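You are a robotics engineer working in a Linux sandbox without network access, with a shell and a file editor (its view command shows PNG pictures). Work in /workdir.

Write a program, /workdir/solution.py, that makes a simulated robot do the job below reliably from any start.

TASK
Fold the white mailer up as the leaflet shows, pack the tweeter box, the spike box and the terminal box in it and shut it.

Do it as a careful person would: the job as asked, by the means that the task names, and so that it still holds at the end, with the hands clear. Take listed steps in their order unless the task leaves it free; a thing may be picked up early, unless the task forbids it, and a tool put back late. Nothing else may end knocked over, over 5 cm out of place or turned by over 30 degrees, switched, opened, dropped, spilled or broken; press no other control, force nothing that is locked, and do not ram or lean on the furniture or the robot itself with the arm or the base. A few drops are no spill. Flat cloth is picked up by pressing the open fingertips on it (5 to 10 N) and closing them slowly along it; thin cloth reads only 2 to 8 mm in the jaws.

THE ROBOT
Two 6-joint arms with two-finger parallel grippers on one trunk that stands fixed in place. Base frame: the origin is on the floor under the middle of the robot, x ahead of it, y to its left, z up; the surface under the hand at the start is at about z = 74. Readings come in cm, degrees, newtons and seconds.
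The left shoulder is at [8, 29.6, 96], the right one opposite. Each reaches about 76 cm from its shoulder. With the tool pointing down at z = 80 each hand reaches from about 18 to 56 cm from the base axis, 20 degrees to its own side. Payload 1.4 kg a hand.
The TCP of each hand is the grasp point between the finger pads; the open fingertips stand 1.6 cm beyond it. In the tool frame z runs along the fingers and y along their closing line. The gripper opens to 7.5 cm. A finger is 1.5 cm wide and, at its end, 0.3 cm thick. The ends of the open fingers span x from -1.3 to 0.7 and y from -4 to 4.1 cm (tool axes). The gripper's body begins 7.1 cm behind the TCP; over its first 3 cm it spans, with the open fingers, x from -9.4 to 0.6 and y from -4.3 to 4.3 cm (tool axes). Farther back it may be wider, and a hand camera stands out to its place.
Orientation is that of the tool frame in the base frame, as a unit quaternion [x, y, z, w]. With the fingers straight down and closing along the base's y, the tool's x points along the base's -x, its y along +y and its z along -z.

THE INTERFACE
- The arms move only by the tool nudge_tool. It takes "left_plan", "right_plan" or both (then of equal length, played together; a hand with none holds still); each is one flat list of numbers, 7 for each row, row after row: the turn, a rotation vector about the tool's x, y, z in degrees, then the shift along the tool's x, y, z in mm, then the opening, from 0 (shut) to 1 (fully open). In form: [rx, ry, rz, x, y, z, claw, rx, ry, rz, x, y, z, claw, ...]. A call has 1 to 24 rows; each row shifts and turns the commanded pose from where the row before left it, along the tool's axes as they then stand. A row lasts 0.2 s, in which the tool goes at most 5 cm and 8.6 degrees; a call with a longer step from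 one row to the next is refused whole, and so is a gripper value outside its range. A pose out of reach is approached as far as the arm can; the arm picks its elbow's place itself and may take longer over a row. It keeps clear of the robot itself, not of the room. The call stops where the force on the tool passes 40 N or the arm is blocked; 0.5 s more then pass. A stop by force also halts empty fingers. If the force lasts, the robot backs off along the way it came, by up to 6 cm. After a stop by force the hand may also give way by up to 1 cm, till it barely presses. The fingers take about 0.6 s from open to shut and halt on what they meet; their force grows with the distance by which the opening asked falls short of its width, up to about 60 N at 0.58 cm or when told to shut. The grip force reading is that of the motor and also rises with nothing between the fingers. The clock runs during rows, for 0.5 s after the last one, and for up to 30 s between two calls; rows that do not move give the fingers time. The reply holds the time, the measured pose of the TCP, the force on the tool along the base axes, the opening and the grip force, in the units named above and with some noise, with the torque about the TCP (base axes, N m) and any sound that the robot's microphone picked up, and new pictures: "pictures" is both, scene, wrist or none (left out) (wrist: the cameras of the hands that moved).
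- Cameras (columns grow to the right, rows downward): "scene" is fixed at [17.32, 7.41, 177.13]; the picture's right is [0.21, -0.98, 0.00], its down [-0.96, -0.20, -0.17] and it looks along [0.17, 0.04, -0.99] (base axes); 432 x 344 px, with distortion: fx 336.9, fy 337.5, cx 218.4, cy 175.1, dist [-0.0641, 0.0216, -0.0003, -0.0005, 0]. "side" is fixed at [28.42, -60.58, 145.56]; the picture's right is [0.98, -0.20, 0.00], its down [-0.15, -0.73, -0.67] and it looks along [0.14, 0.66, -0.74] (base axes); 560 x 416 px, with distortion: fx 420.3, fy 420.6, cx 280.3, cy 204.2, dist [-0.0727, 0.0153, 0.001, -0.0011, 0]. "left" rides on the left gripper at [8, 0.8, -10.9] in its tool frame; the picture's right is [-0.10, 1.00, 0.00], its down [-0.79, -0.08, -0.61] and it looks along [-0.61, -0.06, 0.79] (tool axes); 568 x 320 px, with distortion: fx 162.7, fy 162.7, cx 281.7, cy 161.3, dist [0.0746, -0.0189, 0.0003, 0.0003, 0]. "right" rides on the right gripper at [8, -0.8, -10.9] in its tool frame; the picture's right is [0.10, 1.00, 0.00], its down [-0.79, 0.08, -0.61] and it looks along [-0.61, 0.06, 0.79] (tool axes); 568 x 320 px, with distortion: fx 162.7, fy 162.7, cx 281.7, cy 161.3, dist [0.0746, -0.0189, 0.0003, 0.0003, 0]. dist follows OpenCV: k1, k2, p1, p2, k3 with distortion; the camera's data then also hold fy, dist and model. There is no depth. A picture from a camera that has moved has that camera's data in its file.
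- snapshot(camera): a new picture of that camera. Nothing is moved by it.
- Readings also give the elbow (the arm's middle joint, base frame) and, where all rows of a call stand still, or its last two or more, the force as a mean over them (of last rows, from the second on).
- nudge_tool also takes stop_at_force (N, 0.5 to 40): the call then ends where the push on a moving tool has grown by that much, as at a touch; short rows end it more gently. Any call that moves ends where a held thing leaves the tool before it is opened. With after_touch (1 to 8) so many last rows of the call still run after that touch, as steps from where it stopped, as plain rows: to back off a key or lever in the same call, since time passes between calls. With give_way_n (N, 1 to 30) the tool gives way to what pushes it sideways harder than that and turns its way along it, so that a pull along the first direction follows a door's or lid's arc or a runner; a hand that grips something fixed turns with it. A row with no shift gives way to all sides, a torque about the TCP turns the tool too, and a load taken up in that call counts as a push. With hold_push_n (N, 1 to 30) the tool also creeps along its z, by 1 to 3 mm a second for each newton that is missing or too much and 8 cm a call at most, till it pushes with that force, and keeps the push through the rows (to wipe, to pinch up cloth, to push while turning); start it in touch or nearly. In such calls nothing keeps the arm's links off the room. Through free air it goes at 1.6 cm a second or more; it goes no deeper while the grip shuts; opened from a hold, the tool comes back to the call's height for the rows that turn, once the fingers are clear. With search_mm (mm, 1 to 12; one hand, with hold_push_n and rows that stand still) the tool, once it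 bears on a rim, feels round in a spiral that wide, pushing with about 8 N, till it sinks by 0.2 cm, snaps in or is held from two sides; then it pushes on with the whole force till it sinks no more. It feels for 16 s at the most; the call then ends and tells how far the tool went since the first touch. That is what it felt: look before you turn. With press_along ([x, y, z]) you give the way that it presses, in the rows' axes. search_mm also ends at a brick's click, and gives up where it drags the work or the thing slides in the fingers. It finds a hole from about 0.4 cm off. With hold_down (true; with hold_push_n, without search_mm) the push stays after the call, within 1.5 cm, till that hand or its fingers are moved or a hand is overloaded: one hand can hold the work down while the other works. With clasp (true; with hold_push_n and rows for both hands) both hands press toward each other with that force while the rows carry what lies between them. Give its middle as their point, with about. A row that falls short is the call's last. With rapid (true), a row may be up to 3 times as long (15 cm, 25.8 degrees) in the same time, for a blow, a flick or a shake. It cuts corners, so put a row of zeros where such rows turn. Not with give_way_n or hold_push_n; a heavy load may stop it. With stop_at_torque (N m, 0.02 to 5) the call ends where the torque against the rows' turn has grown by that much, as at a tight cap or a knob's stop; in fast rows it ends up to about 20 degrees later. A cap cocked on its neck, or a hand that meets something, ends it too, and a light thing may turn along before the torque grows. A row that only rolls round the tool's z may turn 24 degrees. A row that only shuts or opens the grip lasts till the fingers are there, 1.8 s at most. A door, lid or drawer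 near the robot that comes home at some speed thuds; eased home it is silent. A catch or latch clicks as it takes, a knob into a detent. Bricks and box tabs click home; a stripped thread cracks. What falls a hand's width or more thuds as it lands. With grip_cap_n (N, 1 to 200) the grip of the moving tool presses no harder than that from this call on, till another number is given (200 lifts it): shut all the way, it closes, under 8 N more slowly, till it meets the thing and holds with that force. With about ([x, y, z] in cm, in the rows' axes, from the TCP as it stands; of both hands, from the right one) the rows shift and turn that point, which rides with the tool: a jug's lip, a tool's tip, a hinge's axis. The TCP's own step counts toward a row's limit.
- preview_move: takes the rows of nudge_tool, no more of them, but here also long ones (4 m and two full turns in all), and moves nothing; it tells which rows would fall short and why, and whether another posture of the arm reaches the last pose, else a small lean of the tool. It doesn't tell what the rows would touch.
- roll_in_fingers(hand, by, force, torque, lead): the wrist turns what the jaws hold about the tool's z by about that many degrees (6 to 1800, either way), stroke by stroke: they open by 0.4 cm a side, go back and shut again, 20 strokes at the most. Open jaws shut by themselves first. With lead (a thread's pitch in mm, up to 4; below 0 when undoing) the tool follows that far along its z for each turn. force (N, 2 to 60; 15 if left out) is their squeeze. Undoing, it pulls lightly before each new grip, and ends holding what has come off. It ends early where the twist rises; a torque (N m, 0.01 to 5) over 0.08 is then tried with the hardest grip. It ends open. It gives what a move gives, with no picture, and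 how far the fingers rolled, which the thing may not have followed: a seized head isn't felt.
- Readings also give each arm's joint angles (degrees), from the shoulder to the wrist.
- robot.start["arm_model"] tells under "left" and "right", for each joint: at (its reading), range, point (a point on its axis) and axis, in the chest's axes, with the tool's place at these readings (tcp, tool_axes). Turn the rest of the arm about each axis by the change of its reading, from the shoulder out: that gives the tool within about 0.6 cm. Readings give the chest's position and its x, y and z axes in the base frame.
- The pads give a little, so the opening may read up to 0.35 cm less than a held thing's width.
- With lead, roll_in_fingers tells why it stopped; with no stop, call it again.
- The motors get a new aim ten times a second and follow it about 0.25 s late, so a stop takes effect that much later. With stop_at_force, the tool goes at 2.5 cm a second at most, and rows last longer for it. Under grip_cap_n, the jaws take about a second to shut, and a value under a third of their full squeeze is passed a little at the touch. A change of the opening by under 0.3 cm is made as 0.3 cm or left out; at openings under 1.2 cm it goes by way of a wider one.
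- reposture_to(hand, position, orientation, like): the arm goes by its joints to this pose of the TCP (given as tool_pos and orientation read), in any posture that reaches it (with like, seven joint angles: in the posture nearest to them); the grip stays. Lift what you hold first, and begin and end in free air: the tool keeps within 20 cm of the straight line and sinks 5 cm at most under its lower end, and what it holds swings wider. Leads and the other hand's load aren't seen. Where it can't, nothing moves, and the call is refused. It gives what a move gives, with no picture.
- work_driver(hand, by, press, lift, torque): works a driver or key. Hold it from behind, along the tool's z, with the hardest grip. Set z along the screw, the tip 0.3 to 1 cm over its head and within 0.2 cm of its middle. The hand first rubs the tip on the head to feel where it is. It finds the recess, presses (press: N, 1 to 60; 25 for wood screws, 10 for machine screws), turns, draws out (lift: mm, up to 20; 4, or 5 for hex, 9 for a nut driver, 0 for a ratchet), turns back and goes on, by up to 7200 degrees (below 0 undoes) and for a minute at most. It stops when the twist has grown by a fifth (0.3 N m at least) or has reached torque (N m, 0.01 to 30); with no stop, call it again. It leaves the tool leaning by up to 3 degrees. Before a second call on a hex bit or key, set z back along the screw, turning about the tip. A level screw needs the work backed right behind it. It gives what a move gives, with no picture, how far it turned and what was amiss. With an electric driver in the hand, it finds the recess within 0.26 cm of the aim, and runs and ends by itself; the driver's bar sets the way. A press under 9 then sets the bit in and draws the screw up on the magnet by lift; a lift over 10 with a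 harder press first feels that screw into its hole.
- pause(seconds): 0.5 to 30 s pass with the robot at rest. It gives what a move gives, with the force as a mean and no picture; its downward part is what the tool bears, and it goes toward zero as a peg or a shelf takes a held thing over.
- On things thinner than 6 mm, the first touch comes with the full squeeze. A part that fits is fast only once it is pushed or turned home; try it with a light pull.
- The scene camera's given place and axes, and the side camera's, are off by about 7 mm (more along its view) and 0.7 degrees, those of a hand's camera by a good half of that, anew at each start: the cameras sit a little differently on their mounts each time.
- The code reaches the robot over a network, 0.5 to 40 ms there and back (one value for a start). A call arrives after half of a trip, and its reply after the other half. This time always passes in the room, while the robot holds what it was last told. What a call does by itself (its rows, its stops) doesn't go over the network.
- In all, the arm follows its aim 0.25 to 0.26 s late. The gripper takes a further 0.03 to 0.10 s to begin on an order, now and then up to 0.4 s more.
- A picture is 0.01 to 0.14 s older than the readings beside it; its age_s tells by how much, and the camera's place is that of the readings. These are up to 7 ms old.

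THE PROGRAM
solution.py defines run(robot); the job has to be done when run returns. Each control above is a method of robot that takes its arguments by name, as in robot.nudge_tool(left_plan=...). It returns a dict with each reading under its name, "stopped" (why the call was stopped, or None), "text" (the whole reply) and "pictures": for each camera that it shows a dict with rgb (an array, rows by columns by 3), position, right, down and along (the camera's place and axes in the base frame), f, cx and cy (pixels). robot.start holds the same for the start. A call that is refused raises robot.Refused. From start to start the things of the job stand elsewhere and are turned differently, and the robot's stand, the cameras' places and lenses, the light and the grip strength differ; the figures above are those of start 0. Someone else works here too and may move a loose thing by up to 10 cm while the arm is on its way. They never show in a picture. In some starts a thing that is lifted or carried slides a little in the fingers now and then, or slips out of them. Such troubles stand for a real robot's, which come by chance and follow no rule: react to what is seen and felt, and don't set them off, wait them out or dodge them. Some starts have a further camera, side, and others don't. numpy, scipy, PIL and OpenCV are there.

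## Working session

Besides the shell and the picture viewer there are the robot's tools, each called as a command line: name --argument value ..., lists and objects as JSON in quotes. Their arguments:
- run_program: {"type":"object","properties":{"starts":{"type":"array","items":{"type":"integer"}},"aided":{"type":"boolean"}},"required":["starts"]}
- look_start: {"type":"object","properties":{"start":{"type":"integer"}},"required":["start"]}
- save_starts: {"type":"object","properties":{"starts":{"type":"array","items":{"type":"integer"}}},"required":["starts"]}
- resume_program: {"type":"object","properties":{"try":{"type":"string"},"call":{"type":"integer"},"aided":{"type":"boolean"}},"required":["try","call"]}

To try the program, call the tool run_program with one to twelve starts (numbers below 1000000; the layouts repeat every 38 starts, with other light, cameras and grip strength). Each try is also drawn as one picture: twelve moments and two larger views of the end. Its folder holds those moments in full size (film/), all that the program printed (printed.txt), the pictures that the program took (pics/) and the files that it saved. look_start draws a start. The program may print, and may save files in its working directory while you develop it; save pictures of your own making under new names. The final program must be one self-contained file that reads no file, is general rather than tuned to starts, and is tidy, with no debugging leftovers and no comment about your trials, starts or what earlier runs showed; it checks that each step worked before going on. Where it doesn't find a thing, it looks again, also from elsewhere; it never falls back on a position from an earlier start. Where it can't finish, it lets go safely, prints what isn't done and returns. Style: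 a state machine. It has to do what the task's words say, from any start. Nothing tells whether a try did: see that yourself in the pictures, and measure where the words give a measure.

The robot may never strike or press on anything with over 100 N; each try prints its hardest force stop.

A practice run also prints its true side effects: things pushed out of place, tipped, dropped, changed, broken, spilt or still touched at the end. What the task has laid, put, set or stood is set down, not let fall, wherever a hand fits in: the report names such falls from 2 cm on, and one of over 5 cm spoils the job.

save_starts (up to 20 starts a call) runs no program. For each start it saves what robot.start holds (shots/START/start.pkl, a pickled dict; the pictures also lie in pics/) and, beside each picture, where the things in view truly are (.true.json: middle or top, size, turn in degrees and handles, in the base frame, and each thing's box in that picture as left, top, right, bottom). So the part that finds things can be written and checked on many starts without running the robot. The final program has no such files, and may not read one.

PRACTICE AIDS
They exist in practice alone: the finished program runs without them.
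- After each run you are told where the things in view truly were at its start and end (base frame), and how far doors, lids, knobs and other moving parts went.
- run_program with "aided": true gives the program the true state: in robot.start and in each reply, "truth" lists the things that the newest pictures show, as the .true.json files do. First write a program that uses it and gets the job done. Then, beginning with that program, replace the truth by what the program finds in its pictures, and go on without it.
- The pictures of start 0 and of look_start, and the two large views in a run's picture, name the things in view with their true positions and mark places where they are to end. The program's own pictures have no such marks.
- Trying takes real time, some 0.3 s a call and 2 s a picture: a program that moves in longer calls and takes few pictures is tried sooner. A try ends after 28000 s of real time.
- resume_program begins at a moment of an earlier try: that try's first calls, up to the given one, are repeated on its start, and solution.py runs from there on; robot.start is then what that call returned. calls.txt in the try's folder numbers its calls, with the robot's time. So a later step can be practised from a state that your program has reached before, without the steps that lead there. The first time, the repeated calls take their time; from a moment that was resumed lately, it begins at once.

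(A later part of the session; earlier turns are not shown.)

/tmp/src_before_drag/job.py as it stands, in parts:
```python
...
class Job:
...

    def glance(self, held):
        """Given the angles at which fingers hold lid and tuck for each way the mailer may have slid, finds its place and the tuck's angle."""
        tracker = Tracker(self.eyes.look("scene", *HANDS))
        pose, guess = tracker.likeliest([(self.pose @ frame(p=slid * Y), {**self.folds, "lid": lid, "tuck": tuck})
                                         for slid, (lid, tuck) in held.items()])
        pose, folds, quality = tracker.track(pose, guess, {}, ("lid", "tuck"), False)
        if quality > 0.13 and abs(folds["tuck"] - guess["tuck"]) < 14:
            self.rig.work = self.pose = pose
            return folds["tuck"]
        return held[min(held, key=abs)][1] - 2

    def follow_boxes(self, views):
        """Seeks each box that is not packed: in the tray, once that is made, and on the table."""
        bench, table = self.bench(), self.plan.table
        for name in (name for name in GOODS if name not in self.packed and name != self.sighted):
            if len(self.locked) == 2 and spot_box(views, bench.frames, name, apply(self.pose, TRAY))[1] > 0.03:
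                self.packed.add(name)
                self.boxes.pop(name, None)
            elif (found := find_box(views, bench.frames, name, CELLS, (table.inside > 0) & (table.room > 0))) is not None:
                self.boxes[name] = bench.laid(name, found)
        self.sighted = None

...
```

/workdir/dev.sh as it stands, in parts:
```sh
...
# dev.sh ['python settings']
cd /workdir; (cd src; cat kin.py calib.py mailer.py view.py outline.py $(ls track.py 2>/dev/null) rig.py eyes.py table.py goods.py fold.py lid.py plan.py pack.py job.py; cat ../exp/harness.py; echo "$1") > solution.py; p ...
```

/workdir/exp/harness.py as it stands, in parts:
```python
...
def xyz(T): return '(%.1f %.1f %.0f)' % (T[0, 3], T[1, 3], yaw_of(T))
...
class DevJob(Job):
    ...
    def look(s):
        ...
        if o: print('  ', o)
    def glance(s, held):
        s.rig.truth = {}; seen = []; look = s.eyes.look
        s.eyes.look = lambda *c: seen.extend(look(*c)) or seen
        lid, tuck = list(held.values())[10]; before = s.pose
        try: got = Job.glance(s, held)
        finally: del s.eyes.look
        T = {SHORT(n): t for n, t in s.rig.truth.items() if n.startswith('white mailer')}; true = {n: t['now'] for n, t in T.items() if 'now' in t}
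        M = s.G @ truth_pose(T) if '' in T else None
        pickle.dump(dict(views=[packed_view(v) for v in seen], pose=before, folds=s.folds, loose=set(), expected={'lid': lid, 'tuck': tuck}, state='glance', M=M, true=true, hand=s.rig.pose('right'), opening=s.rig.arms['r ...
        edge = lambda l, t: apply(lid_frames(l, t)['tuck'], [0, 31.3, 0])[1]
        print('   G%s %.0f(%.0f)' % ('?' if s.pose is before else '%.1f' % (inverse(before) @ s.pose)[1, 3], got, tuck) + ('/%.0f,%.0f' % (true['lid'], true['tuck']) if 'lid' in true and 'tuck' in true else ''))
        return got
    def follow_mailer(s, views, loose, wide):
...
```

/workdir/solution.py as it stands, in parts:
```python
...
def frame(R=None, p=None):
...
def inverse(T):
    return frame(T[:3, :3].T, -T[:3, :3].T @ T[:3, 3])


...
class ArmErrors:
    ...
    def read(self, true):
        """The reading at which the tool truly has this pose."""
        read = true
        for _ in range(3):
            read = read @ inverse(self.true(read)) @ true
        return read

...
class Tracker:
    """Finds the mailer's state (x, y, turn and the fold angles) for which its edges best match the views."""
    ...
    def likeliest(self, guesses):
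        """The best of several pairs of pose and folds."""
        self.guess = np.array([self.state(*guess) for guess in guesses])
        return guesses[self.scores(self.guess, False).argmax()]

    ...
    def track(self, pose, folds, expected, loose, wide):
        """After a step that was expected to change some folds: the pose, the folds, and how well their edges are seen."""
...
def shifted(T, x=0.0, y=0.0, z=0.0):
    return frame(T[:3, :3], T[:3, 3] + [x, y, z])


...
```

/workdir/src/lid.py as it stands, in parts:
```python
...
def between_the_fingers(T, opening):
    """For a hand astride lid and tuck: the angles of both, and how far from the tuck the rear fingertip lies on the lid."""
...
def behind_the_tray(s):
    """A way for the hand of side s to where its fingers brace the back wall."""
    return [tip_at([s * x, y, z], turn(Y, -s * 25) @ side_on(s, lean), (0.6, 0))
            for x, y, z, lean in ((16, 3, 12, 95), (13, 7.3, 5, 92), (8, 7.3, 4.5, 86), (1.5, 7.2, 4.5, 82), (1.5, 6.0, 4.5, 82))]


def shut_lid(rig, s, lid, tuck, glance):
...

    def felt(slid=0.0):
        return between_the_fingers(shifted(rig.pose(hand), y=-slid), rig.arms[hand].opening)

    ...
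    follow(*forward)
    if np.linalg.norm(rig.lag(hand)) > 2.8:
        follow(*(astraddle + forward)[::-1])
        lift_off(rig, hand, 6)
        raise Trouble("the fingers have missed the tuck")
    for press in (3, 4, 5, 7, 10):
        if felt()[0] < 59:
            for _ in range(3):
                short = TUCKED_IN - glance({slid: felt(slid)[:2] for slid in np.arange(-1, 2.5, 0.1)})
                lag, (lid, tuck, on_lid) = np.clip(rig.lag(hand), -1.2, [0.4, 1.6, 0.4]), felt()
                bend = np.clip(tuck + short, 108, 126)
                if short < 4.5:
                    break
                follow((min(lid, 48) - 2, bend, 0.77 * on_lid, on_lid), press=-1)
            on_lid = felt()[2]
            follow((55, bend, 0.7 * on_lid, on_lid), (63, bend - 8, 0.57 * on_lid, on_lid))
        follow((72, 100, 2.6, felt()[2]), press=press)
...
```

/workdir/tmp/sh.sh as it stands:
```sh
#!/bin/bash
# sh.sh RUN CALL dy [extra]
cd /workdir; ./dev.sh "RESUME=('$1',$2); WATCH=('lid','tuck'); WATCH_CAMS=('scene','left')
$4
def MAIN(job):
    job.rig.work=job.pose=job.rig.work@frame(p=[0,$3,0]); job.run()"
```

```bash
cd /workdir && cat src/rig.py src/track.py
```

```text
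JAWS = 7.5
TIP = 1.6
OUT_OF_REACH = "the way is out of reach"


class Trouble(Exception):
    """A step that did not work."""


def tip_at(point, R, corner=(0.0, 0.0)):
    """Tool pose that puts a point of the fingers' end (x, y in the tool) at a place."""
    return frame(R, np.asarray(point, float) - R @ [corner[0], corner[1], TIP])


def standing(point, R):
    """Tool pose in which the shut fingers stand on a level surface at a place."""
    return tip_at(point, R, (0.6 if R[2, 0] < -0.02 else -0.8 if R[2, 0] > 0.02 else 0.0,
                             -0.3 * np.clip(R[2, 1] / 0.02, -1, 1)))


def shifted(T, x=0.0, y=0.0, z=0.0):
    return frame(T[:3, :3], T[:3, 3] + [x, y, z])


def leaning(toward, degrees):
    """Direction of fingers that point down and, by so many degrees, toward a level direction."""
    return unit(toward) * math.sin(math.radians(degrees)) - Z * math.cos(math.radians(degrees))


def row_from(A, B, claw):
    D = inverse(A) @ B
    return [float(v) for v in (*np.degrees(rotvec(D[:3, :3])), *(10 * D[:3, 3]), claw)]


class Arm:
    FRICTION = np.array([0.22, 0.55, 0.33, 0.25, 0.3, 0.25])

    def __init__(self, name, start, chest):
        self.name = name
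        self.kin = Kinematics(start["arm_model"][name], chest)
        self.errors = ArmErrors(self.kin)
        self.note(start)
        self.start_anew(False)
        self.claw = min(1.0, self.opening / JAWS)

    def start_anew(self, lost):
        """Takes the reading for the commanded pose; a lost arm knows that pose only roughly."""
        self.aim, self.command, self.lead, self.lost = self.reading, self.reading, np.zeros(6), lost

    def leading(self, T):
        """The command for a next aim, with each joint led by what its friction holds it back; and that lead."""
        q = self.kin.solve(T)[0]
        lead = np.clip(self.lead + 3 * (q - self.kin.solve(self.aim)[0]), -self.FRICTION, self.FRICTION)
        return self.kin.forward(q + lead) @ inverse(self.kin.forward(q)) @ T, lead

    def note(self, reply):
        if self.name + "_tool_pos" in reply:
            self.reading = frame(Rot.from_quat(reply[self.name + "_orientation"]).as_matrix(), reply[self.name + "_tool_pos"])
            self.force = np.array(reply[self.name + "_force"], float)
            self.opening, self.joints = reply[self.name + "_opening"], reply[self.name + "_joint angles"]

    def margin(self, T):
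        return self.kin.solve(T)[1]

    def body_clearance(self, T):
        """How far hand and wrist keep from the robot's plate and from the arm's own foot."""
        centres, radii = (a[:self.kin.HAND + 6] for a in self.kin.spheres(T))
        foot = self.kin.points[0]
        plate = np.maximum(centres[:, 0] - foot[0] - 10.0, centres[:, 2] - foot[2] + 5.0)
        return (np.minimum(plate, np.linalg.norm((centres - foot)[:, :2], axis=1) - 7.0) - radii).min()

    def outward(self, point):
        """The level direction from the arm's foot to a place."""
        return unit((np.asarray(point, float) - self.kin.points[0]) * [1, 1, 0])


class Rig:
    """Moves the arms. Poses are true ones, given in the frame `self.work`; a number in a way sets the opening (cm)."""
    ROWS = 24

    def __init__(self, robot):
        self.robot = robot
        chest = frame(np.array(robot.start["chest axes"], float).T, robot.start["chest position"])
        self.arms = {hand: Arm(hand, robot.start, chest) for hand in HANDS}
        self.work, self.clicks = np.eye(4), 0

    def call(self, control, **arguments):
        reply = getattr(self.robot, control)(**arguments)
        for arm in self.arms.values():
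            arm.note(reply)
        self.clicks += "click" in reply["text"]
        return reply

    def pose(self, hand):
        arm = self.arms[hand]
        return inverse(self.work) @ arm.errors.true(arm.reading)

    def aim(self, hand):
        arm = self.arms[hand]
        return inverse(self.work) @ arm.errors.true(arm.aim)

    def tip(self, hand):
        return apply(self.pose(hand), [0, 0, TIP])

    def lag(self, hand):
        """How far the soft arm stays behind its aim."""
        return self.aim(hand)[:3, 3] - self.pose(hand)[:3, 3]

    def force(self, hand):
        return self.work[:3, :3].T @ self.arms[hand].force

    def as_read(self, hand, T):
        return self.arms[hand].errors.read(self.work @ T)

    def pushing(self, hand, T, force, corner=(0.0, 0.0)):
        """The aim that makes the fingers' end, or another point of the tool, push with a force (N) at T."""
        T = self.work @ T
        aim = self.arms[hand].kin.loaded(T, self.work[:3, :3] @ force, apply(T, [*corner, TIP][:3]))
        return inverse(self.work) @ aim

    def arms_gap(self, left, right):
        (a, ra), (b, rb) = (self.arms[hand].kin.spheres(self.work @ T) for hand, T in zip(HANDS, (left, right)))
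        return (np.linalg.norm(a[:, None] - b, axis=2) - ra[:, None] - rb).min()

    def rows(self, hand, way, step, swing):
        """Cuts a way into rows of aim and claw. A pair of pose and opening changes both together."""
        arm = self.arms[hand]
        T, claw, out = arm.aim, arm.claw, []
        for item in way if isinstance(way, list) else [way]:
            goal, opening = item if isinstance(item, tuple) else (item, None) if np.ndim(item) else (None, item)
            T1 = T if goal is None else arm.kin.eased(self.as_read(hand, goal))
            claw1 = claw if opening is None else min(1.0, max(0.0, opening / JAWS))
            distance, angle = gap(T, T1)
            n = max(1, math.ceil(distance / step), math.ceil(angle / swing))
            late = goal is not None
            out += [(blend(T, T1, k / n), claw + (claw1 - claw) * (k - late) / n) for k in range(1, n + 1)]
            T, claw = T1, claw1
        return out if out[-1][1] == claw else out + [(T, claw)]

    def send(self, plans, options):
        """One call with as many of the rows as fit in; gives why it ended early, if it did, and how many rows are done."""
        arms, numbers, stages = [self.arms[hand] for hand in plans], {hand: [] for hand in plans}, []
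        for k, goals in enumerate(zip(*plans.values())):
            commands = [arm.leading(T) for arm, (T, _) in zip(arms, goals)]
            gaps = [gap(arm.command, C) for arm, (C, _) in zip(arms, commands)]
            n = max(max(1, math.ceil(distance / 4.95), math.ceil(angle / 8.55)) for distance, angle in gaps)
            if stages and len(stages) + n > self.ROWS:
                break
            for left in range(n, 0, -1):
                for arm, (T, claw), (C, lead) in zip(arms, goals, commands):
                    command = blend(arm.command, C, 1 / left)
                    numbers[arm.name] += row_from(arm.command, command, claw)
                    arm.aim, arm.command, arm.lead, arm.claw = blend(arm.aim, T, 1 / left), command, lead, claw
                stages.append((k, [(arm.aim, arm.command, arm.lead, arm.claw) for arm in arms]))
        reply = self.call("nudge_tool", **{hand + "_plan": plan for hand, plan in numbers.items()}, **options)
        last = re.search(r"(?:stopped in|as the arm can:) row (\d+)", reply["text"])
        k, states = stages[int(last.group(1)) - 1 if last else -1]
        for arm, state in zip(arms, states):
            arm.aim, arm.command, arm.lead, arm.claw = state
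            arm.lost |= "hold_push_n" in options
        if reply["stopped"]:
            for arm in self.arms.values():
                arm.start_anew(True)
            return reply["stopped"].split(";")[0], k
        short = re.findall(r"(left|right) hand out of reach.*short by ([\d.]+) cm and ([\d.]+)", reply["text"])
        for hand, distance, angle in short:
            self.arms[hand].lost = True
            if float(distance) > 0.8 or float(angle) > 2.5:
                self.arms[hand].start_anew(True)
        return short and OUT_OF_REACH, k + 1

    def play(self, plans, patience=4, **options):
        """Plays rows. Past a few that fall short, where card slides out of the fingers, or after one jolt, it goes on."""
        count, shortfalls = max(len(plan) for plan in plans.values()), 0
        plans = {hand: plan + plan[-1:] * (count - len(plan)) for hand, plan in plans.items()}
        resting = {hand: (arm.aim, arm.claw) for hand, arm in self.arms.items() if hand not in plans}
        while count:
            why, done = self.send(plans, options)
            count -= done
            plans = {hand: plan[done:] for hand, plan in plans.items()}
            if why == OUT_OF_REACH:
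                shortfalls += 1
            elif why:
                patience -= 1 if "held thing left" in why else 3
                plans.update({hand: [row] * count for hand, row in resting.items()})
            if patience < 0 or shortfalls > 5:
                raise Trouble(why)

    def move(self, ways, step=3.0, swing=7.0, **options):
        self.play({hand: self.rows(hand, way, step, swing) for hand, way in ways.items()}, **options)

    def swing_rows(self, hand, goals, opening):
        """Rows through free air that go evenly in the joints from pose to pose."""
        arm = self.arms[hand]
        T, fine = arm.aim, []
        for goal in goals:
            T1 = arm.kin.eased(self.as_read(hand, goal))
            q0, q1 = arm.kin.solve(T)[0], arm.kin.solve(T1)[0]
            rest0, rest1 = inverse(arm.kin.forward(q0)) @ T, inverse(arm.kin.forward(q1)) @ T1
            n = max(2, math.ceil(np.abs(q1 - q0).max() / 1.5))
            for k in range(1, n + 1):
                P = arm.kin.forward(q0 + (q1 - q0) * k / n) @ blend(rest0, rest1, k / n)
                P[2, 3] = max(P[2, 3], T[2, 3] + (T1[2, 3] - T[2, 3]) * k / n - 0.5)
                fine.append(P)
            T = T1
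        poses, last = [], arm.aim
        for P, following in zip(fine, fine[1:]):
            distance, angle = gap(last, following)
            if distance > 4.2 or angle > 7.6:
                poses.append(P)
                last = P
        claw = arm.claw if opening is None else min(1.0, opening / JAWS)
        return [(P, claw) for P in poses + [T]]

    def reachable(self, hand, goals):
        """Asks the robot whether the open hand could travel by way of these poses."""
        if self.arms[hand].claw < 1:
            self.move({hand: [JAWS] * 3})
        poses = [T for T, _ in self.swing_rows(hand, goals, None)]
        poses = [self.arms[hand].command] + poses[::-math.ceil(len(poses) / self.ROWS)][::-1]
        plan = [number for A, B in zip(poses, poses[1:]) for number in row_from(A, B, 1.0)]
        return "fall short" not in self.call("preview_move", **{hand + "_plan": plan})["text"]

    def travel(self, goals, opening=None):
        """Takes the hands through free air by way of the given poses."""
        arms = [self.arms[hand] for hand in goals]
        for arm in (arm for arm in arms if arm.lost):
            arm.start_anew(True)
        self.play({hand: self.swing_rows(hand, way if isinstance(way, list) else [way], opening) for hand, way in goals.items()}, 0)
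        for arm in (arm for arm in arms if arm.lost):
            with suppress(self.robot.Refused):
                arm.lost = bool(self.call("reposture_to", hand=arm.name, position=arm.command[:3, 3].tolist(), like=arm.joints,
                                          orientation=Rot.from_matrix(arm.command[:3, :3]).as_quat().tolist())["stopped"])

    def settle(self, hand, T, tries=2, within=0.1, axes=(1, 1, 1)):
        """Makes up for what the soft arm falls short of a place."""
        for _ in range(tries):
            miss = (T[:3, 3] - self.pose(hand)[:3, 3]) * axes
            if np.linalg.norm(miss) < within:
                break
            self.move({hand: shifted(self.aim(hand), *np.clip(miss, -2.5, 2.5))})


BEARINGS = 12


def line_samples(step=0.7):
    """Points along the cut edges and creases, the way out of the panel at each, the panel's number, and which are creases."""
    found = []
    for number, (name, outline) in enumerate(OUTLINES.items()):
        for a, b in zip(outline, np.roll(outline, -1, 0)):
            n, out = round(np.linalg.norm(b - a) / step), np.cross(unit(b - a), Z)
            for p in np.linspace(a, b, 2 * n + 1)[1::2]:
                beyond = [other for other in PANELS if depth_inside(OUTLINES[other], p + 0.04 * out) > 0]
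                if not beyond or beyond[0] == PANELS[name][0]:
                    found.append((p, out, number, bool(beyond)))
    return [np.array(column) for column in zip(*found)]


def panel_map():
    """The number of the panel at each square millimetre of the flat blank."""
    points = grid(np.arange(-30, 30, 0.1), np.arange(-20, 40, 0.1), 0) + 0.05
    numbers = np.full(points.shape[:2], -1, np.int8)
    for number, outline in enumerate(OUTLINES.values()):
        numbers[depth_inside(outline, points) > -0.03] = number
    return numbers


def carriers(name):
    """The folds that move a panel."""
    return [name.replace("top", "inner")] + carriers(PANELS[name][0]) if name else []


LINES, LINE_OUTS, LINE_OWNERS, CREASED = line_samples()
PANEL_MAP = panel_map()
LID_FRONT = (LINE_OWNERS == list(PANELS).index("tuck")) & CREASED
CARRIED_BY = {fold: np.array([fold in carriers(name) for name in PANELS]) for fold in FOLDS}


def edge_filter(angle, across):
    y, x = np.mgrid[-6:7, -6:7]
    u, v = x * math.cos(angle) + y * math.sin(angle), y * math.cos(angle) - x * math.sin(angle)
    kernel = v * np.exp(-0.5 * (u / 2.5) ** 2 - 0.5 * (v / across) ** 2)
    return (2 * kernel / np.abs(kernel).sum()).astype(np.float32)


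class EdgeMap:
    """For each pixel of a view, freed of its lens's distortion, and each bearing: the evidence for an edge there."""

    def __init__(self, view):
        self.view, self.pose = view, view.pose
        pixels = grid(np.arange(view.size[1]), np.arange(view.size[0]), 0)[..., 1::-1]
        rays = np.dstack([(pixels - view.centre) / view.focal, np.ones(pixels.shape[:2])]) @ view.pose[:3, :3].T
        eye = view.pose[:3, 3]
        points = eye + rays * ((eye[2] - TABLE) / np.maximum(-rays[..., 2:], 0.3))
        seen = cv2.resize(cv2.erode(view.sees(points[2::4, 2::4]).astype(np.uint8), None, borderValue=0), view.size, interpolation=0)
        r, g, b = np.moveaxis(np.log(view.sample(view.project(points)) + 12), -1, 0)
        light, red = (r + g + b) / 3, r - b
        steps = np.array([np.hypot(cv2.filter2D(light, -1, edge_filter(a, 0.8)), 2 * cv2.filter2D(red, -1, edge_filter(a, 1.1)))
                          for a in np.arange(BEARINGS) * math.pi / BEARINGS])
        clutter = cv2.GaussianBlur(steps.min(0), None, 4)
        maps = []
        for step in steps:
            peak = np.maximum(0, step - 0.8 * cv2.GaussianBlur(step, None, 3))
            maps.append(peak / (peak + 0.02 + 2 * clutter))
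        self.sharp = np.array([(cv2.GaussianBlur(m, None, 0.8) - 0.2) * seen for m in maps])
        self.soft = np.array([(cv2.GaussianBlur(cv2.dilate(m, None), None, 1.5) - 0.3) * seen for m in maps])

    def pixels(self, points):
        p = (points - self.pose[:3, 3]) @ self.pose[:3, :3]
        return p[..., :2] / np.maximum(p[..., 2:], 1.0) * self.view.focal + self.view.centre

    def lines(self, frames, chosen):
        """For sets of panel frames: where the chosen line samples are in space, their bearing and their weight here."""
        F = frames[:, LINE_OWNERS[chosen]]
        R, normal = F[..., :3, :3], F[..., :3, 2]
        points, out = np.einsum("npij,pj->npi", R, LINES[chosen]) + F[..., :3, 3], np.einsum("npij,pj->npi", R, LINE_OUTS[chosen])
        eye = self.pose[:3, 3]
        local = (points[:, None] - frames[:, :, None, :3, 3]) @ frames[..., :3, :3]
        e = (eye - frames[:, :, None, :3, 3]) @ frames[..., :3, :3]
        back = (CARD / 2 - local[..., 2]) / (e[..., 2] - local[..., 2] + 1e-6)
        cells = np.clip((local[..., :2] + back[..., None] * (e - local)[..., :2] + (30, 20)) * 10, 0, 599).astype(int)
        before = back * np.linalg.norm(eye - points, axis=-1)[:, None]
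        hidden = ((before > 0.2) & (back < 1) & (PANEL_MAP[cells[..., 0], cells[..., 1]] == np.arange(len(PANELS))[:, None])).any(1)
        averted = (((eye - points) * out).sum(-1) < 0) | CREASED[chosen]
        points = points + normal * (np.sign(((eye - points) * normal).sum(-1)) * averted * CARD / 2)[..., None]
        run = self.pixels(points + 0.7 * np.cross(out, normal)) - self.pixels(points)
        bearing = np.round(np.arctan2(run[..., 1], run[..., 0]) * BEARINGS / math.pi).astype(int) % BEARINGS
        return points, bearing, ~hidden * np.minimum(np.linalg.norm(run, axis=-1), 3) * np.where(CREASED[chosen], 0.5, 1)

    def support(self, points, bearing, weight, sharp):
        x, y = np.moveaxis(np.clip(self.pixels(points) + 0.5, 0, self.view.size - 1).astype(int), -1, 0)
        return ((self.sharp if sharp else self.soft)[bearing, y, x] * weight).sum(-1)


class Tracker:
    """Finds the mailer's state (x, y, turn and the fold angles) for which its edges best match the views."""
    SWINGS = {"front": (0, 115, 7), "back": (0, 115, 20), "lid": (-45, 93, 16), "tuck": (-15, 120, 6), "ear": (-75, 150, 5),
              "outer": (0, 93, 12), "inner": (0, 98, 14), "wing": (-45, 150, 6)}
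    NEXT = {"back": "lid", "lid": "tuck", "left outer": "left inner", "right outer": "right inner"}

    def __init__(self, views):
        self.maps = [EdgeMap(view) for view in views]
        self.guess = None

    @staticmethod
    def state(pose, folds):
        return np.array([*pose[:2, 3], yaw_of(pose), *(folds[name] for name in FOLDS)], float)

    @staticmethod
    def frames(states):
        poses = np.array([level(*state[:3]) for state in states])
        return np.stack([poses @ F for F in panel_frames(dict(zip(FOLDS, states.T[3:]))).values()], 1)

    def doubt(self, states):
        off = ((states - self.guess) / ([2, 2, 5] + [12] * len(FOLDS))) ** 2
        return 15 * (off / (1 + off)).sum(-1)

    def scores(self, states, sharp, moving=None):
        """Edges speak for a state; card that would lie below the table, or where wood is seen from above, against it."""
        frames, chosen = self.frames(states), CARRIED_BY[moving][LINE_OWNERS] if moving else slice(None)
        owners = LINE_OWNERS[chosen]
        sunk = np.maximum(0, TABLE - 0.2 - carried(frames, owners, LINES[chosen])[..., 2])
        bare = self.maps[0].view.materials(carried(frames, owners, (LINES - LINE_OUTS)[chosen]))[0] * frames[:, owners, 2, 2] ** 2
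        return sum(m.support(*m.lines(frames, chosen), sharp) for m in self.maps) - self.doubt(states) - (5 * sunk + 1.5 * bare).sum(1)

    def best(self, states, sharp, moving=None):
        return states[self.scores(np.array(states), sharp, moving).argmax()]

    def likeliest(self, guesses):
        """The best of several pairs of pose and folds."""
        self.guess = np.array([self.state(*guess) for guess in guesses])
        return guesses[self.scores(self.guess, False).argmax()]

    def shift(self, state, maps, reach, step, turns, sharp):
        """The best state with the same folds, within a reach (cm) and among the given turns."""
        steps = np.arange(-round(reach / step), round(reach / step) + 1) * step
        shifts, found = grid(steps, steps, 0).reshape(-1, 3), []
        for angle in turns:
            turned = state + angle * np.eye(len(state))[2]
            states = turned + np.pad(shifts, [(0, 0), (0, len(FOLDS))])
            scores = -self.doubt(states)
            for m in maps:
                points, bearing, weight = m.lines(self.frames(turned[None]), slice(None))
                used = np.flatnonzero(weight[0])[::2 - sharp]
                scores += m.support(points[:, used] + shifts[:, None], bearing[:, used], weight[:, used], sharp) * (2 - sharp)
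            found.append((scores.max(), states[scores.argmax()]))
        return max(found, key=lambda item: item[0])[1]

    @staticmethod
    def turned(state, name, angles, steady=None):
        """States with a fold at each of the angles; a steady fold beyond it turns the other way."""
        states = np.tile(state, (len(angles), 1))
        states[:, 3 + FOLDS.index(name)] = angles
        if steady:
            states[:, 3 + FOLDS.index(steady)] -= angles - state[3 + FOLDS.index(name)]
        return states

    @staticmethod
    def is_free(state, name):
        """Whether a fold can swing, or is shut in by others."""
        folds, side = dict(zip(FOLDS, state[3:])), name.split()[0]
        if name in WALLS.values():
            return max(folds["left outer"], folds["right outer"]) < 80
        if name.endswith(("wing", "tuck")):
            return folds["lid"] < 75
        return not name.endswith("ear") or folds[f"{side} outer"] < 80

    def scan(self, state, name):
        """Tries a fold through its whole range."""
        low, high, radius = self.SWINGS[name.split()[-1]]
        states = self.turned(state, name, np.arange(low, high, 25 / radius))
        scores = self.scores(states, False, name)
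        peaks = [k for k in np.argsort(-scores) if scores[k] == scores[max(0, k - 2):k + 3].max()]
        return self.best([state, *states[peaks[:3]]], False)

    def polish(self, state, name, sharp):
        low, high, radius = self.SWINGS[name.split()[-1]]
        angles = np.clip(state[3 + FOLDS.index(name)] + np.arange(-3, 4) * (6 if sharp else 14) / radius, low, high)
        states = [self.turned(state, name, angles, steady) for steady in {None, self.NEXT.get(name)}]
        return self.best(np.vstack(states), sharp, name)

    def seated(self, state):
        """A lid that is nearly shut stands as high as the hands' cameras still see an edge where its front would be."""
        states = self.turned(state, "lid", np.arange(70, 93), "tuck")
        lines = [(m, *m.lines(self.frames(states), LID_FRONT)) for m in self.maps if m.view.camera in HANDS]
        evidence = np.mean([m.support(points, bearing, 1 / LID_FRONT.sum(), True) for m, points, bearing, _ in lines], 0)
        return states[np.argmax(evidence >= 0.55 * evidence.max())] if evidence.max() > 0.1 else state

    def search(self, pose, folds, loose, wide):
        """From a guess, seeks the mailer's place and tries the loose folds in turn."""
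        state = self.guess = self.state(pose, folds)
        far = self.shift(state, self.maps[:1], 20 if wide else 12, 0.7, np.arange(-180, 180, 2.5) if wide else np.arange(-30, 31, 2.5), False)
        state = self.best([self.shift(start, self.maps, 1, 0.25, range(-3, 4), False) for start in (state, far)], False)
        for name in loose:
            if self.is_free(state, name):
                state = self.polish(self.scan(state, name), name, False)
            elif name in WALLS.values():
                state = self.polish(state, name, False)
        return self.scores(state[None], False)[0], state, self.guess

    def track(self, pose, folds, expected, loose, wide):
        """After a step that was expected to change some folds: the pose, the folds, and how well their edges are seen."""
        guesses, order = [{**folds, **expected}] + [folds] * bool(expected), [*expected, *(name for name in FOLDS if name in loose)]
        _, state, self.guess = max((self.search(pose, guess, order, wide) for guess in guesses), key=lambda found: found[0])
        for step in (0.1, 0.05):
            state = self.shift(state, self.maps, 3 * step, step, np.arange(-2, 3) * 4 * step, True)
            for name in FOLDS:
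                if name in order and self.is_free(state, name):
                    state = self.polish(state, name, True)
        if state[3 + FOLDS.index("lid")] > 72:
            state = self.seated(state)
        lines = [m.lines(self.frames(state[None]), slice(None)) for m in self.maps]
        quality = sum(m.support(*line, False)[0] for m, line in zip(self.maps, lines)) / sum(line[2].sum() for line in lines)
        return level(*state[:3]), dict(zip(FOLDS, state[3:])), quality
```

```bash
cd /workdir && cat src/fold.py src/mailer.py
```

```text
HAND_AT = {side_sign: hand for hand, side_sign in SIDES.items()}
PALM = (0.3, 0.0, -7.1)
REST = frame(aimed(leaning(X, 10), -X), [35, 29, 95])


def cos_sin(degrees):
    return math.cos(math.radians(degrees)), math.sin(math.radians(degrees))


def rest(rig, *hands, by_way_of=()):
    """Takes hands, shut, to where they are clear of the mailer and their cameras see it."""
    rig.travel({hand: [*by_way_of, inverse(rig.work) @ mirrored(REST, hand)] for hand in hands}, 0)


def lift_off(rig, hand, height):
    here = rig.pose(hand)
    rig.move({hand: [here, shifted(here, z=height)]}, step=2)


def let_go(rig, hand):
    """Stops pushing, opens, draws the fingers back and lifts them."""
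    here = rig.pose(hand)
    back = shifted(here, *-7 * here[:3, 2])
    up = shifted(back, z=np.clip(REST[2, 3] - back[2, 3], 0, 10))
    rig.move({hand: [here, *[rig.arms[hand].opening + 2.5] * 4, back, up]}, step=2, grip_cap_n=200)


def hold(rig, hand, T, force):
    """Sets shut fingers down at a pose and leaves them pushing there with a force."""
    rig.move({hand: shifted(T, z=0.8)}, step=1.5)
    rig.settle(hand, shifted(T, z=0.8), 1, 0.3)
    lag = rig.lag(hand)
    rig.move({hand: [shifted(T, *lag - 0.4 * Z), shifted(rig.pushing(hand, T, force), *lag)]}, step=0.6)


def hold_base(rig, hand, x, y, R, force, by_way_of=(), z=CARD):
    T = standing([x, y, z], R)
    rig.travel({hand: [*by_way_of, shifted(T, z=4)]}, 0)
    hold(rig, hand, T, force)


class Crease:
    """A fold line through a point, and the flap that turns up about it."""

    def __init__(self, x, y, out, length):
        self.point, self.out, self.length = np.array([x, y, CARD / 2]), out, length

    def along(self, angle):
        return np.dot(cos_sin(angle), [self.out, Z])

    def ahead(self, angle):
        return self.along(angle + 90)

    def at(self, angle, radius, off):
        return self.point + self.along(angle) * radius + self.ahead(angle) * off


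def pry(rig, hand, crease, camera_side, press, lift, top, give, tilt=7.0, opening=JAWS):
    """Lifts a flat flap by pressing one fingertip against its cut edge; gives the height at which the table was felt."""
    def turned(angle):
        return aimed(leaning(-crease.out, tilt - give * angle), camera_side)

    corner = (0, np.sign(turned(0)[:, 1] @ crease.out) * opening / 2)

    def at_edge(angle, beyond=0.0):
        return tip_at(crease.at(angle, crease.length + beyond, -0.1), turned(angle), corner)

    before = at_edge(0, 1.2)
    rig.travel({hand: [shifted(before, z=8), shifted(before, z=4)]}, opening)
    rig.move({hand: shifted(before, z=1)}, step=1.5)
    rig.settle(hand, shifted(before, z=1), 1, 0.2)
    lag = np.minimum(rig.lag(hand), [9, 9, 0])
    touching = shifted(rig.pushing(hand, at_edge(0, -0.5), -crease.out * 3 - 4 * Z, corner), z=-0.3)
    pressed = rig.pushing(hand, at_edge(0, -0.5), -crease.out * max(press, 7) - 2 * Z, corner)
    rig.move({hand: [shifted(T, *lag) for T in (shifted(before, z=-0.7), touching, pressed)]}, step=0.5)
    off = np.clip(apply(rig.pose(hand), [*corner, TIP]) - crease.at(0, crease.length, -0.1), -0.8, 0.8)
    forces = {a: -crease.along(a) * press + crease.ahead(a) * (min(1.2, a - 2) + lift * min(1, a / 16)) for a in range(0, top + 1, 5)}
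    rig.move({hand: [shifted(rig.pushing(hand, at_edge(a), force, corner), *off) for a, force in forces.items()]}, step=0.7)
    here = rig.pose(hand)
    rig.move({hand: [here, shifted(here, *crease.along(top) * 2.2)]}, step=1.2)
    return off[2]


def pry_front(rig):
    """With the blank lying across and its lid to the left, raises the front wall enough for a finger."""
    hold_base(rig, "left", -3, 3.8, aimed(leaning(0.2 * X - Y, 38), -X), -27 * Z - 5 * Y)
    felt = pry(rig, "right", Crease(-3, -5.9, -Y, 7.25), -X, 13, 3.2, 40, 0.6)
    lift_off(rig, "left", 4)
    rest(rig, *HANDS)
    return felt


def hold_for_back(rig):
    hold_base(rig, "right", -3, -2.8, aimed(leaning(Y, 38), -X), -25 * Z + 4 * Y)


def pry_back(rig):
    """Raises back wall, lid and tuck together by the tuck's edge."""
    hold_for_back(rig)
    felt = pry(rig, "left", Crease(-3, 12.6, Y, 18.7), -X, 10, 1.1, 40, 0.7)
    lift_off(rig, "right", 4)
    rest(rig, *HANDS)
    return felt


def fold_back(rig, felt, raised):
    """Gets a finger under the lid, raises it, then breaks the back wall's crease far over so that it stays upright."""
    hand, crease = "left", Crease(-3, 5.9, Y, 7.3)

    def at(y, z, lean):
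        return tip_at([-3, y, z + felt], aimed(leaning(-Y, lean), -X))

    def behind(angle, radius=5.5):
        return at(*crease.at(angle, radius, -0.3)[1:], np.interp(angle, [0, 30, 60, 90, 160], [50, 64, 66, 55, 30]))

    hold_for_back(rig)
    if not raised:
        rig.travel({hand: [shifted(behind(2.5, 27), z=9), shifted(behind(2.5, 27.5), z=3)]}, 0)
        rig.move({hand: [behind(2.5, 27), behind(3, 23.5)]}, step=1.5)
        rig.move({hand: [behind(a, 22.5) for a in range(10, 111, 10)] + [behind(a, 21) for a in range(95, 49, -15)]}, step=3.5)
    else:
        rig.travel({hand: at(28, 9, 55)}, 0)
    rig.move({hand: [at(22, 8, 64), at(17, 4, 66)]}, step=3.5)
    rig.move({hand: [at(10.8, 2.7, 66), behind(45, 5.2), behind(58, 5.2)]}, step=1.5)
    rig.move({hand: [rig.pushing(hand, behind(a), crease.ahead(a) * np.interp(a, [60, 80, 130, 150, 160], [1.5, 3.5, 5, 18, 24]))
                     for a in range(70, 161, 10)]}, step=1.2)
    rig.call("pause", seconds=4)
    rig.move({hand: [behind(a) for a in range(150, 69, -20)] + [shifted(behind(70), y=7)]}, step=2)
    lift_off(rig, "right", 4)
    rest(rig, hand, by_way_of=[at(26, 9, 50)])
    rest(rig, "right")


ROUND_THE_LID = [standing([-14, 16, 23], aimed(leaning(X - Y, 35), -X)), standing([-14, 3, 23], aimed(leaning(X, 20), -X)),
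                 standing([-5, 0.5, 14], aimed(leaning(X, 10), -X))]


def fold_front(rig, felt):
    """Breaks the front wall's crease far over, just past the fingers that hold the base."""
    hand, crease = "right", Crease(4, -5.9, -Y, 7.25)

    def behind(angle, radius=5.3):
        return tip_at(crease.at(angle, radius, -0.3) + felt * Z, aimed(leaning(Y, np.interp(angle, [0, 90, 160], [52, 58, 50])), -X))

    hold_base(rig, "left", -5, 2.8, aimed(leaning(X, 10), -X), -25 * Z - 3 * Y, ROUND_THE_LID)
    rig.travel({hand: [shifted(behind(8, 9), y=-3, z=5), behind(8, 9)]}, 0)
    rig.settle(hand, behind(8, 9), 1)
    rig.move({hand: [behind(9, 5.6)] + [rig.pushing(hand, behind(a), crease.ahead(a) * np.interp(a, [130, 150, 155], [3.5, 16, 18]))
                                        for a in range(15, 156, 10)]}, step=1.2)
    rig.call("pause", seconds=3)
    rig.move({hand: [behind(a) for a in range(150, 69, -20)] + [shifted(behind(70), y=-5)]}, step=2)
    here = rig.pose("left")
    rig.move({"left": [here, shifted(here, y=-1.5, z=3), shifted(here, y=-2, z=10)]}, step=2.5)
    rest(rig, "left", by_way_of=ROUND_THE_LID[::-1])
    rest(rig, hand, by_way_of=[standing([2, -22, 12], aimed(leaning(Y, 30), -X))])


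def slide_by_front_wall(rig, front, goal):
    """Takes the mailer by its standing front wall and slides it over the table to a pose."""
    hand, start = "left", rig.work
    grip = tip_at(Crease(-5, -5.9, -Y, 7.25).at(front, 4.9, 0), aimed(leaning(X, 15), -X))
    way = ROUND_THE_LID[:2] if yaw_of(start) > -45 else []
    rig.travel({hand: [*way, shifted(grip, y=2, z=8), shifted(grip, z=4)]}, 4.5)
    rig.move({hand: grip}, step=1.5)
    rig.settle(hand, grip, 1, 0.2)
    rig.move({hand: 0}, grip_cap_n=200)
    held = rig.aim(hand)
    rig.move({hand: [inverse(start) @ blend(start, goal, (1 - cos_sin(a)[0]) / 2) @ held for a in range(9, 181, 9)]}, step=2.5, swing=8)
    rig.work = goal
    rig.move({hand: 4.5})
    lift_off(rig, hand, 7)
    rest(rig, hand, by_way_of=[shifted(rig.aim(hand), x=-12, y=-1, z=4)])


def over_the_tray(s):
    """A way for the hand opposite to side s to above the base."""
    return [standing([-s * 13, -3, 16], aimed(leaning(s * X, 10), -s * X - Y)),
            standing([-s * 5.5, 0, 11], aimed(leaning(s * X, 20), -s * X))]


def hold_for_side(rig, s, aside=5.5):
    way = over_the_tray(s)
    hold_base(rig, HAND_AT[-s], -s * aside, -0.5, way[-1][:3, :3], -24 * Z + 3 * s * X, way)


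def leave_the_tray(rig, s):
    lift_off(rig, HAND_AT[-s], 9)
    rest(rig, HAND_AT[-s], by_way_of=over_the_tray(s)[::-1])


def within_roll(rig, hand, T, limit=114):
    """The pose rolled about the fingers' end by as much as the last joint asks."""
    def roll(pose):
        return rig.arms[hand].kin.solve(rig.as_read(hand, pose))[0][5]

    more = roll(T) - np.clip(roll(T), -limit, limit)
    return min((T @ hinge([0, 0, TIP], Z, k * more) for k in (1, -1)), key=lambda pose: abs(roll(pose))) if more else T


def fold_ear(rig, s, e):
    """Sweeps the ear on side s of the front (e = -1) or back wall (e = 1) inward and pinches it against that wall."""
    hand, pivot = HAND_AT[s], np.array([s * 9.99, e * 5.9, 2.5])

    def key(angle, outer=None, push=2.0):
        along, ahead = (np.dot(cos_sin(a), [s * X, -e * Y]) for a in (angle, angle + 90))
        point = pivot + along * np.interp(angle, [30, 75, 110, 150], [4.0, 3.6, 3.2, 3.0]) - 0.2 * ahead
        opening = max(0, (np.interp(angle, [110, 150], [7.6, 6.15]) if outer is None else outer) - e * point[1])
        R = aimed(leaning(-s * X, np.interp(angle, [60, 120], [42, 45])), Z)
        T = within_roll(rig, hand, tip_at(point + e * Y * opening / 2, R, (0.3, 0)))
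        return rig.pushing(hand, T, ahead * push * np.interp(angle, [120, 150], [1, 0])), opening

    before = shifted(key(-50, push=0)[0], y=e * 2.5)
    rig.travel({hand: shifted(before, x=s * 5.5, z=2.5)}, 0)
    rig.move({hand: before}, step=2)
    rig.move({hand: [key(a) for a in (*range(-50, 101, 15), 112, 124, 136, 148, 160, 160)]}, step=1.2, grip_cap_n=200)
    rig.call("pause", seconds=2)
    rig.move({hand: [key(a, 6.0, 0) for a in (145, 130, 115, 100, 85, 85)]}, step=1.2)
    T, opening = key(80, 7.2, 0)
    rig.move({hand: [(T, opening), shifted(T, x=s * 7, z=2)]}, step=2)


def pry_side(rig, s):
    return pry(rig, HAND_AT[s], Crease(s * 17.3, -2.5, s * X, 7.9), -Y, 8, 1.9, 55, 0.1, tilt=15, opening=4)


def roll_side(rig, s, felt, sprung):
    """Lifts a side wall with one finger, bends its inner part over the ears and pinches the two parts together.

    A wall that has sprung back is bent already, and has to be pushed upright before its inner part comes down."""
    hand, more = HAND_AT[s], 3.0 * sprung

    def key(out, z, lean, opening, push_out=0.0, push_up=0.0):
        tilt = np.interp(lean, [0, 40], [38, 8])
        R = turn(X, tilt) @ aimed(leaning(-s * X, lean), -Y)
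        inner = (0, -np.sign(R[0, 1]) * s * opening / 2)
        T = tip_at([s * out, np.interp(tilt, [8, 38], [-2.5, 1.4]), z + felt], R, inner)
        return rig.pushing(hand, T, np.array([s * push_out, 0, push_up]), inner), opening

    rig.travel({hand: [key(29, 8, 35, 0)[0], key(27.5, 4, 40, 0)[0]]}, 0)
    rig.move({hand: [key(26.8, 0.9, 43, 0), key(25, 0.8, 46, 0), key(23, 1.0, 50, 0, -1.5), key(21, 3, 56, 0, -1, 0.5),
                     key(19.2, 5.9, 60, 0, -1, 0.5), key(16.6, 8.6, 60, 0, -1, 0.5)]}, step=1.5)
    rig.move({hand: [key(16, 9, 60, 7, -1, 0.5), key(13.1, 10.2, 59, 7, -1), key(11, 10.6, 55, 7, -1), key(9.3, 10.5, 50, 7, -1),
                     key(7.8, 10.1, 45, 6.6, -1 - more, -1), key(6.8, 9.2, 40, 6, -1.5 - more, -1.5)]}, step=1)
    rig.move({hand: [key(6.4, 7.4, 27, 5.4, -1 - more, -2), key(7, 5.4, 14, 4.1, -0.5 - more / 2, -2), key(7.9, 4, 5, 2.9, 0, -2),
                     key(8.4, 3, 0, 2.3, 0, -2)]}, step=0.8)
    rig.move({hand: [0] * 4}, grip_cap_n=200)


def open_exactly(rig, hand, width, within):
    """Asks for an opening, by way of a wider one, until the jaws come to rest near it."""
    asked = width + 0.045
    for _ in range(6):
        rig.move({hand: [1.6] * 3 + [asked] * 4})
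        miss = rig.arms[hand].opening - width
        if abs(miss) < within:
            break
        asked -= np.clip(miss / 4, -0.03, 0.03)


def lock_side(rig, s, felt):
    """With the doubled wall between the fingers, presses its top down with the palm until the tabs click."""
    hand, R, clicks = HAND_AT[s], turn(X, 38) @ aimed(-Z, -Y), rig.clicks
    x = s * np.clip(s * rig.tip(hand)[0], 9.5, 10.5)

    def palm(z, force=0.0):
        return rig.pushing(hand, frame(R, [x, -2.6, z + felt] - R @ PALM), -Z * force, PALM)

    rig.move({hand: [1.6] * 2 + [palm(9.3), palm(8.2, 3)]}, step=1.2)
    open_exactly(rig, hand, 0.955, 0.08)
    for force in range(8, 36, 5):
        rig.move({hand: palm(8.0, force)}, step=0.8)
        if rig.clicks > clicks or rig.force(hand)[2] > 31:
            break
    rig.move({hand: [1.5] * 5 + [palm(9.5), 4.5, shifted(palm(9.5), z=7.5)]}, step=2)
    rest(rig, hand, by_way_of=[shifted(rig.aim(hand), x=s * 10, y=-2, z=2)])


def straddle_side(rig, s):
    """Comes down over a doubled wall that stands and takes it between the fingers."""
    hand, T = HAND_AT[s], tip_at([s * 10, 1.4, 3], turn(X, 38) @ aimed(-Z, -Y))
    rig.travel({hand: [shifted(T, x=s * 10, y=-2, z=9), shifted(T, z=7)]}, 4.5)
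    rig.move({hand: [T, 0, 0, 0]}, step=1.5, grip_cap_n=200)


CARD = 0.3
SIDES = {"left": -1, "right": 1}
WALLS = {-1: "front", 1: "back"}


def blank_panels():
    """The flat blank, in cm about the middle of its base, y toward the lid: parent, hinge point, way out, outline."""
    def across(half, y0, y1):
        return [(-half, y0), (half, y0), (half, y1), (-half, y1)]

    tuck = [(8.7, 24.66), (8.7, 29.0), (8.45, 30.05), (7.5, 31.03), (6.4, 31.3)]
    panels = {
        "base": (None, None, None, across(10.33, -5.9, 5.9)),
        "front": ("base", (0, -5.9), -Y, across(9.99, -13.15, -5.9)),
        "back": ("base", (0, 5.9), Y, across(9.99, 5.9, 13.22)),
        "lid": ("back", (0, 13.22), Y, across(9.22, 13.22, 24.66)),
        "tuck": ("lid", (0, 24.66), Y, tuck + [(-x, y) for x, y in tuck[::-1]]),
    }
    ear = [(9.99, 6.15), (15.35, 6.15), (15.35, 11.35), (12.8, 12.8), (9.99, 12.95)]
    right = {
        "front ear": ("front", (9.99, -9.6), [(x, -y) for x, y in ear[::-1]]),
        "back ear": ("back", (9.99, 9.6), ear),
        "outer": ("base", (10.33, 0), [(10.33, -6.02), (17.63, -6.02), (17.63, 6.02), (10.33, 6.02)]),
        "top": ("outer", (17.63, 0), [(17.63, -6.02), (18.31, -5.6), (18.31, 5.6), (17.63, 6.02)]),
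        "inner": ("top", (18.31, 0), [(18.31, -5.6), (25.3, -5.3), (25.3, 5.3), (18.31, 5.6)]),
        "wing": ("lid", (9.22, 18.8), [(9.22, 13.5), (10.9, 13.96), (12.2, 14.6), (13.55, 15.8), (15.5, 18.3),
                                      (15.5, 21.7), (9.22, 23.95)]),
    }
    for side, s in SIDES.items():
        for name, (parent, (px, py), outline) in right.items():
            parent = f"{side} {parent}" if parent in right else parent
            panels[f"{side} {name}"] = (parent, (s * px, py), s * X, [(s * x, y) for x, y in outline[::s]])
    return panels


PANELS = blank_panels()
FOLDS = [name for name in PANELS if not name.endswith(("base", "top"))]
OUTLINES = {name: np.array([(x, y, CARD / 2) for x, y in panel[3]]) for name, panel in PANELS.items()}
CORNERS = np.vstack(list(OUTLINES.values()))
HINGES = {name: [hinge((*point, CARD / 2), np.cross(out, Z), angle) - np.eye(4) for angle in (90, 180)]
          for name, (parent, point, out, _) in PANELS.items() if parent}


def panel_frames(folds):
    """For fold angles (degrees, 0 flat; numbers or arrays), the motion that takes each panel from the flat blank to its place.

    The narrow top of a side wall is taken to be bent as far as its inner part."""
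    frames = {"base": np.eye(4)}
    for name, (quarter, half) in HINGES.items():
        angle = np.radians(folds.get(name.replace("top", "inner"), 0.0))[..., None, None]
        frames[name] = frames[PANELS[name][0]] @ (np.eye(4) + np.sin(angle) * (quarter - half / 2) + (1 - np.cos(angle)) * half / 2)
    return frames


def depth_inside(outline, points):
    """How far points lie inside a convex outline (below 0 outside)."""
    a = outline[:, :2]
    edge = np.roll(a, -1, 0) - a
    inward = np.c_[-edge[:, 1], edge[:, 0]] / np.linalg.norm(edge, axis=1)[:, None]
    return (np.asarray(points)[..., :2] @ inward.T - (a * inward).sum(1)).min(-1)
```

```bash
cd /workdir && python3 - <<'P'
import re
p='src/job.py'; t=open(p).read()
old=t[t.index('    def glance(self, held):'):t.index('    def follow_boxes')]
new='''    def glance(self, hand, held):
        """Given the angles at which a hand holds lid and tuck for each way that its place may be off, finds the tuck's angle."""
        tracker = Tracker(self.eyes.look("scene", hand))
        pose, guess = tracker.likeliest([(self.pose @ frame(p=off * Y), {**self.folds, "lid": lid, "tuck": tuck})
                                         for off, (lid, tuck) in held.items()])
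        _, folds, quality = tracker.track(pose, guess, {}, ("lid", "tuck"), False)
        return folds["tuck"] if quality > 0.07 and abs(folds["tuck"] - guess["tuck"]) < 14 else held[min(held, key=abs)][1] - 2

'''
t=t.replace(old,new); open(p,'w').write(t)
p='src/lid.py'; t=open(p).read()
t=t.replace("glance({slid: felt(slid)[:2] for slid in np.arange(-1, 2.5, 0.1)})","glance(hand, {off: felt(off)[:2] for off in np.arange(-0.8, 1.3, 0.1)})")
t=t.replace("""    def felt(slid=0.0):
        return between_the_fingers(shifted(rig.pose(hand), y=-slid)""","""    def felt(off=0.0):
        return between_the_fingers(shifted(rig.pose(hand), y=-off)""")
t=t.replace("(1.5, 6.0, 4.5, 82)","(1.5, 6.25, 4.5, 82)")
open(p,'w').write(t)
p='exp/harness.py'; t=open(p).read()
t=t.replace("def glance(s, held):","def glance(s, hand, held):").replace("list(held.values())[10]","list(held.values())[8]").replace("Job.glance(s, held)","Job.glance(s, hand, held)")
t=t.replace("""('?' if s.pose is before else '%.1f' % (inverse(before) @ s.pose)[1, 3], got, tuck)""","""('?' if got == tuck - 2 else '', got, tuck)""")
t=t.replace("""if 'lid' in true and 'tuck' in true else ''))
        return got""","""if 'lid' in true and 'tuck' in true else '') + (' M' + xyz(inverse(before) @ M) if M is not None else ''))
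        return got""")
open(p,'w').write(t)
P
tmp/sh.sh 129_start72 525 0 "WATCH_CAMS=('scene','right')"; grep -c . solution.py
```

```text
2024
```

resume_program --try "129_start72" --call 525 --aided true

```text
start 72: the program ran to its end; ended at 929 s after 65 calls; force stops 0; side effects: none; picture: runs/132_start72/film.png
truly, at the start (base frame, cm): white mailer middle [45.3, -4.0, 74.1], turned -113.0 degrees; tweeter box middle [42.3, 24.1, 74.9], turned 70.0 degrees; white mailer inside top [45.6, -4.1, 74.3], turned -113.0 degrees; spike box middle [57.1, -36.5, 74.8], turned -53.0 degrees; terminal box middle [45.7, -34.5, 74.8], turned 25.0 degrees; white mailer front wall middle [36.5, -0.3, 74.1], turned to 0.0 degrees (shut 90.0, open 0.0); red lead middle [46.4, -68.0, 74.3]; white mailer left front ear middle [41.4, 11.3, 74.1], turned to -0.0 degrees (shut 90.0, open 0.0); white mailer right front ear middle [31.7, -12.1, 74.1], turned to -0.0 degrees (shut 90.0, open 0.0); white mailer left outer wall middle [50.6, 8.9, 74.1], turned to -0.0 degrees (shut 90.0, open 0.0); white mailer right outer wall middle [39.9, -16.9, 74.1], turned to -0.0 degrees (shut 90.0, open 0.0); white mailer left wall top middle [52.1, 12.6, 74.1], turned to 0.0 degrees (shut 90.0, open 0.0); white mailer right wall top middle [38.4, -20.6, 74.1], turned to 0.0 degrees (shut 90.0, open 0.0); red plug middle [58.8, -65.6, 74.7], turned -90.0 degrees; white mailer left inner wall middle [53.6, 16.2, 74.1], turned to 0.0 degrees (shut 90.0, open 0.0); white mailer back wall middle [54.1, -7.7, 74.1], turned to -0.0 degrees (shut 90.0, open 0.0)
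truly, at the end (base frame, cm): white mailer middle [41.9, 0.1, 74.1], turned -88.0 degrees; spike box middle [42.0, 6.1, 75.1], turned 1.0 degrees; white mailer left wall top middle [41.5, 10.2, 81.5], turned to 84.6 degrees (shut 90.0, open 0.0); white mailer right wall top middle [42.3, -9.9, 81.5], turned to 80.1 degrees (shut 90.0, open 0.0); white mailer left outer wall middle [41.5, 10.5, 77.8], turned to 89.7 degrees (shut 90.0, open 0.0); white mailer right outer wall middle [42.3, -10.2, 77.8], turned to 89.7 degrees (shut 90.0, open 0.0); white mailer left inner wall middle [41.6, 9.8, 77.9], turned to 94.8 degrees (shut 90.0, open 0.0); white mailer right inner wall middle [42.3, -9.5, 78.0], turned to 99.3 degrees (shut 90.0, open 0.0); white mailer left lid wing middle [41.7, 9.2, 78.5], turned to 92.1 degrees (shut 90.0, open 0.0); white mailer right lid wing middle [42.4, -8.9, 78.5], turned to 93.5 degrees (shut 90.0, open 0.0); white mailer lid middle [41.9, 0.1, 81.2], turned to 91.3 degrees (shut 90.0, open 0.0); white mailer front wall middle [36.0, -0.1, 77.8], turned to 89.3 degrees (shut 90.0, open 0.0); white mailer tuck flap middle [36.3, -0.1, 77.7], turned to 88.4 degrees (shut 90.0, open 0.0); white mailer back wall middle [47.7, 0.4, 77.8], turned to 91.0 degrees (shut 90.0, open 0.0)
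truly, parts that move: white mailer front wall turns from 90 (shut) to 0 (open) degrees: 0 at the start, 0 to 89.6 on the way, 89.3 at the end; white mailer left front ear turns from 90 (shut) to 0 (open) degrees: -0 at the start, -0 to -0 on the way, -0 at the end; white mailer right front ear turns from 90 (shut) to 0 (open) degrees: -0 at the start, -0 to 89.5 on the way, 89.5 at the end; white mailer left outer wall turns from 90 (shut) to 0 (open) degrees: -0 at the start, -0 to 89.7 on the way, 89.7 at the end; white mailer right outer wall turns from 90 (shut) to 0 (open) degrees: -0 at the start, -0 to 89.7 on the way, 89.7 at the end; white mailer left wall top turns from 90 (shut) to 0 (open) degrees: 0 at the start, 0 to 85.3 on the way, 84.6 at the end; white mailer right wall top turns from 90 (shut) to 0 (open) degrees: 0 at the start, 0 to 80.9 on the way, 80.1 at the end; white mailer left inner wall turns from 90 (shut) to 0 (open) degrees: 0 at the start, 0 to 94.8 on the way, 94.8 at the end
DONE
```

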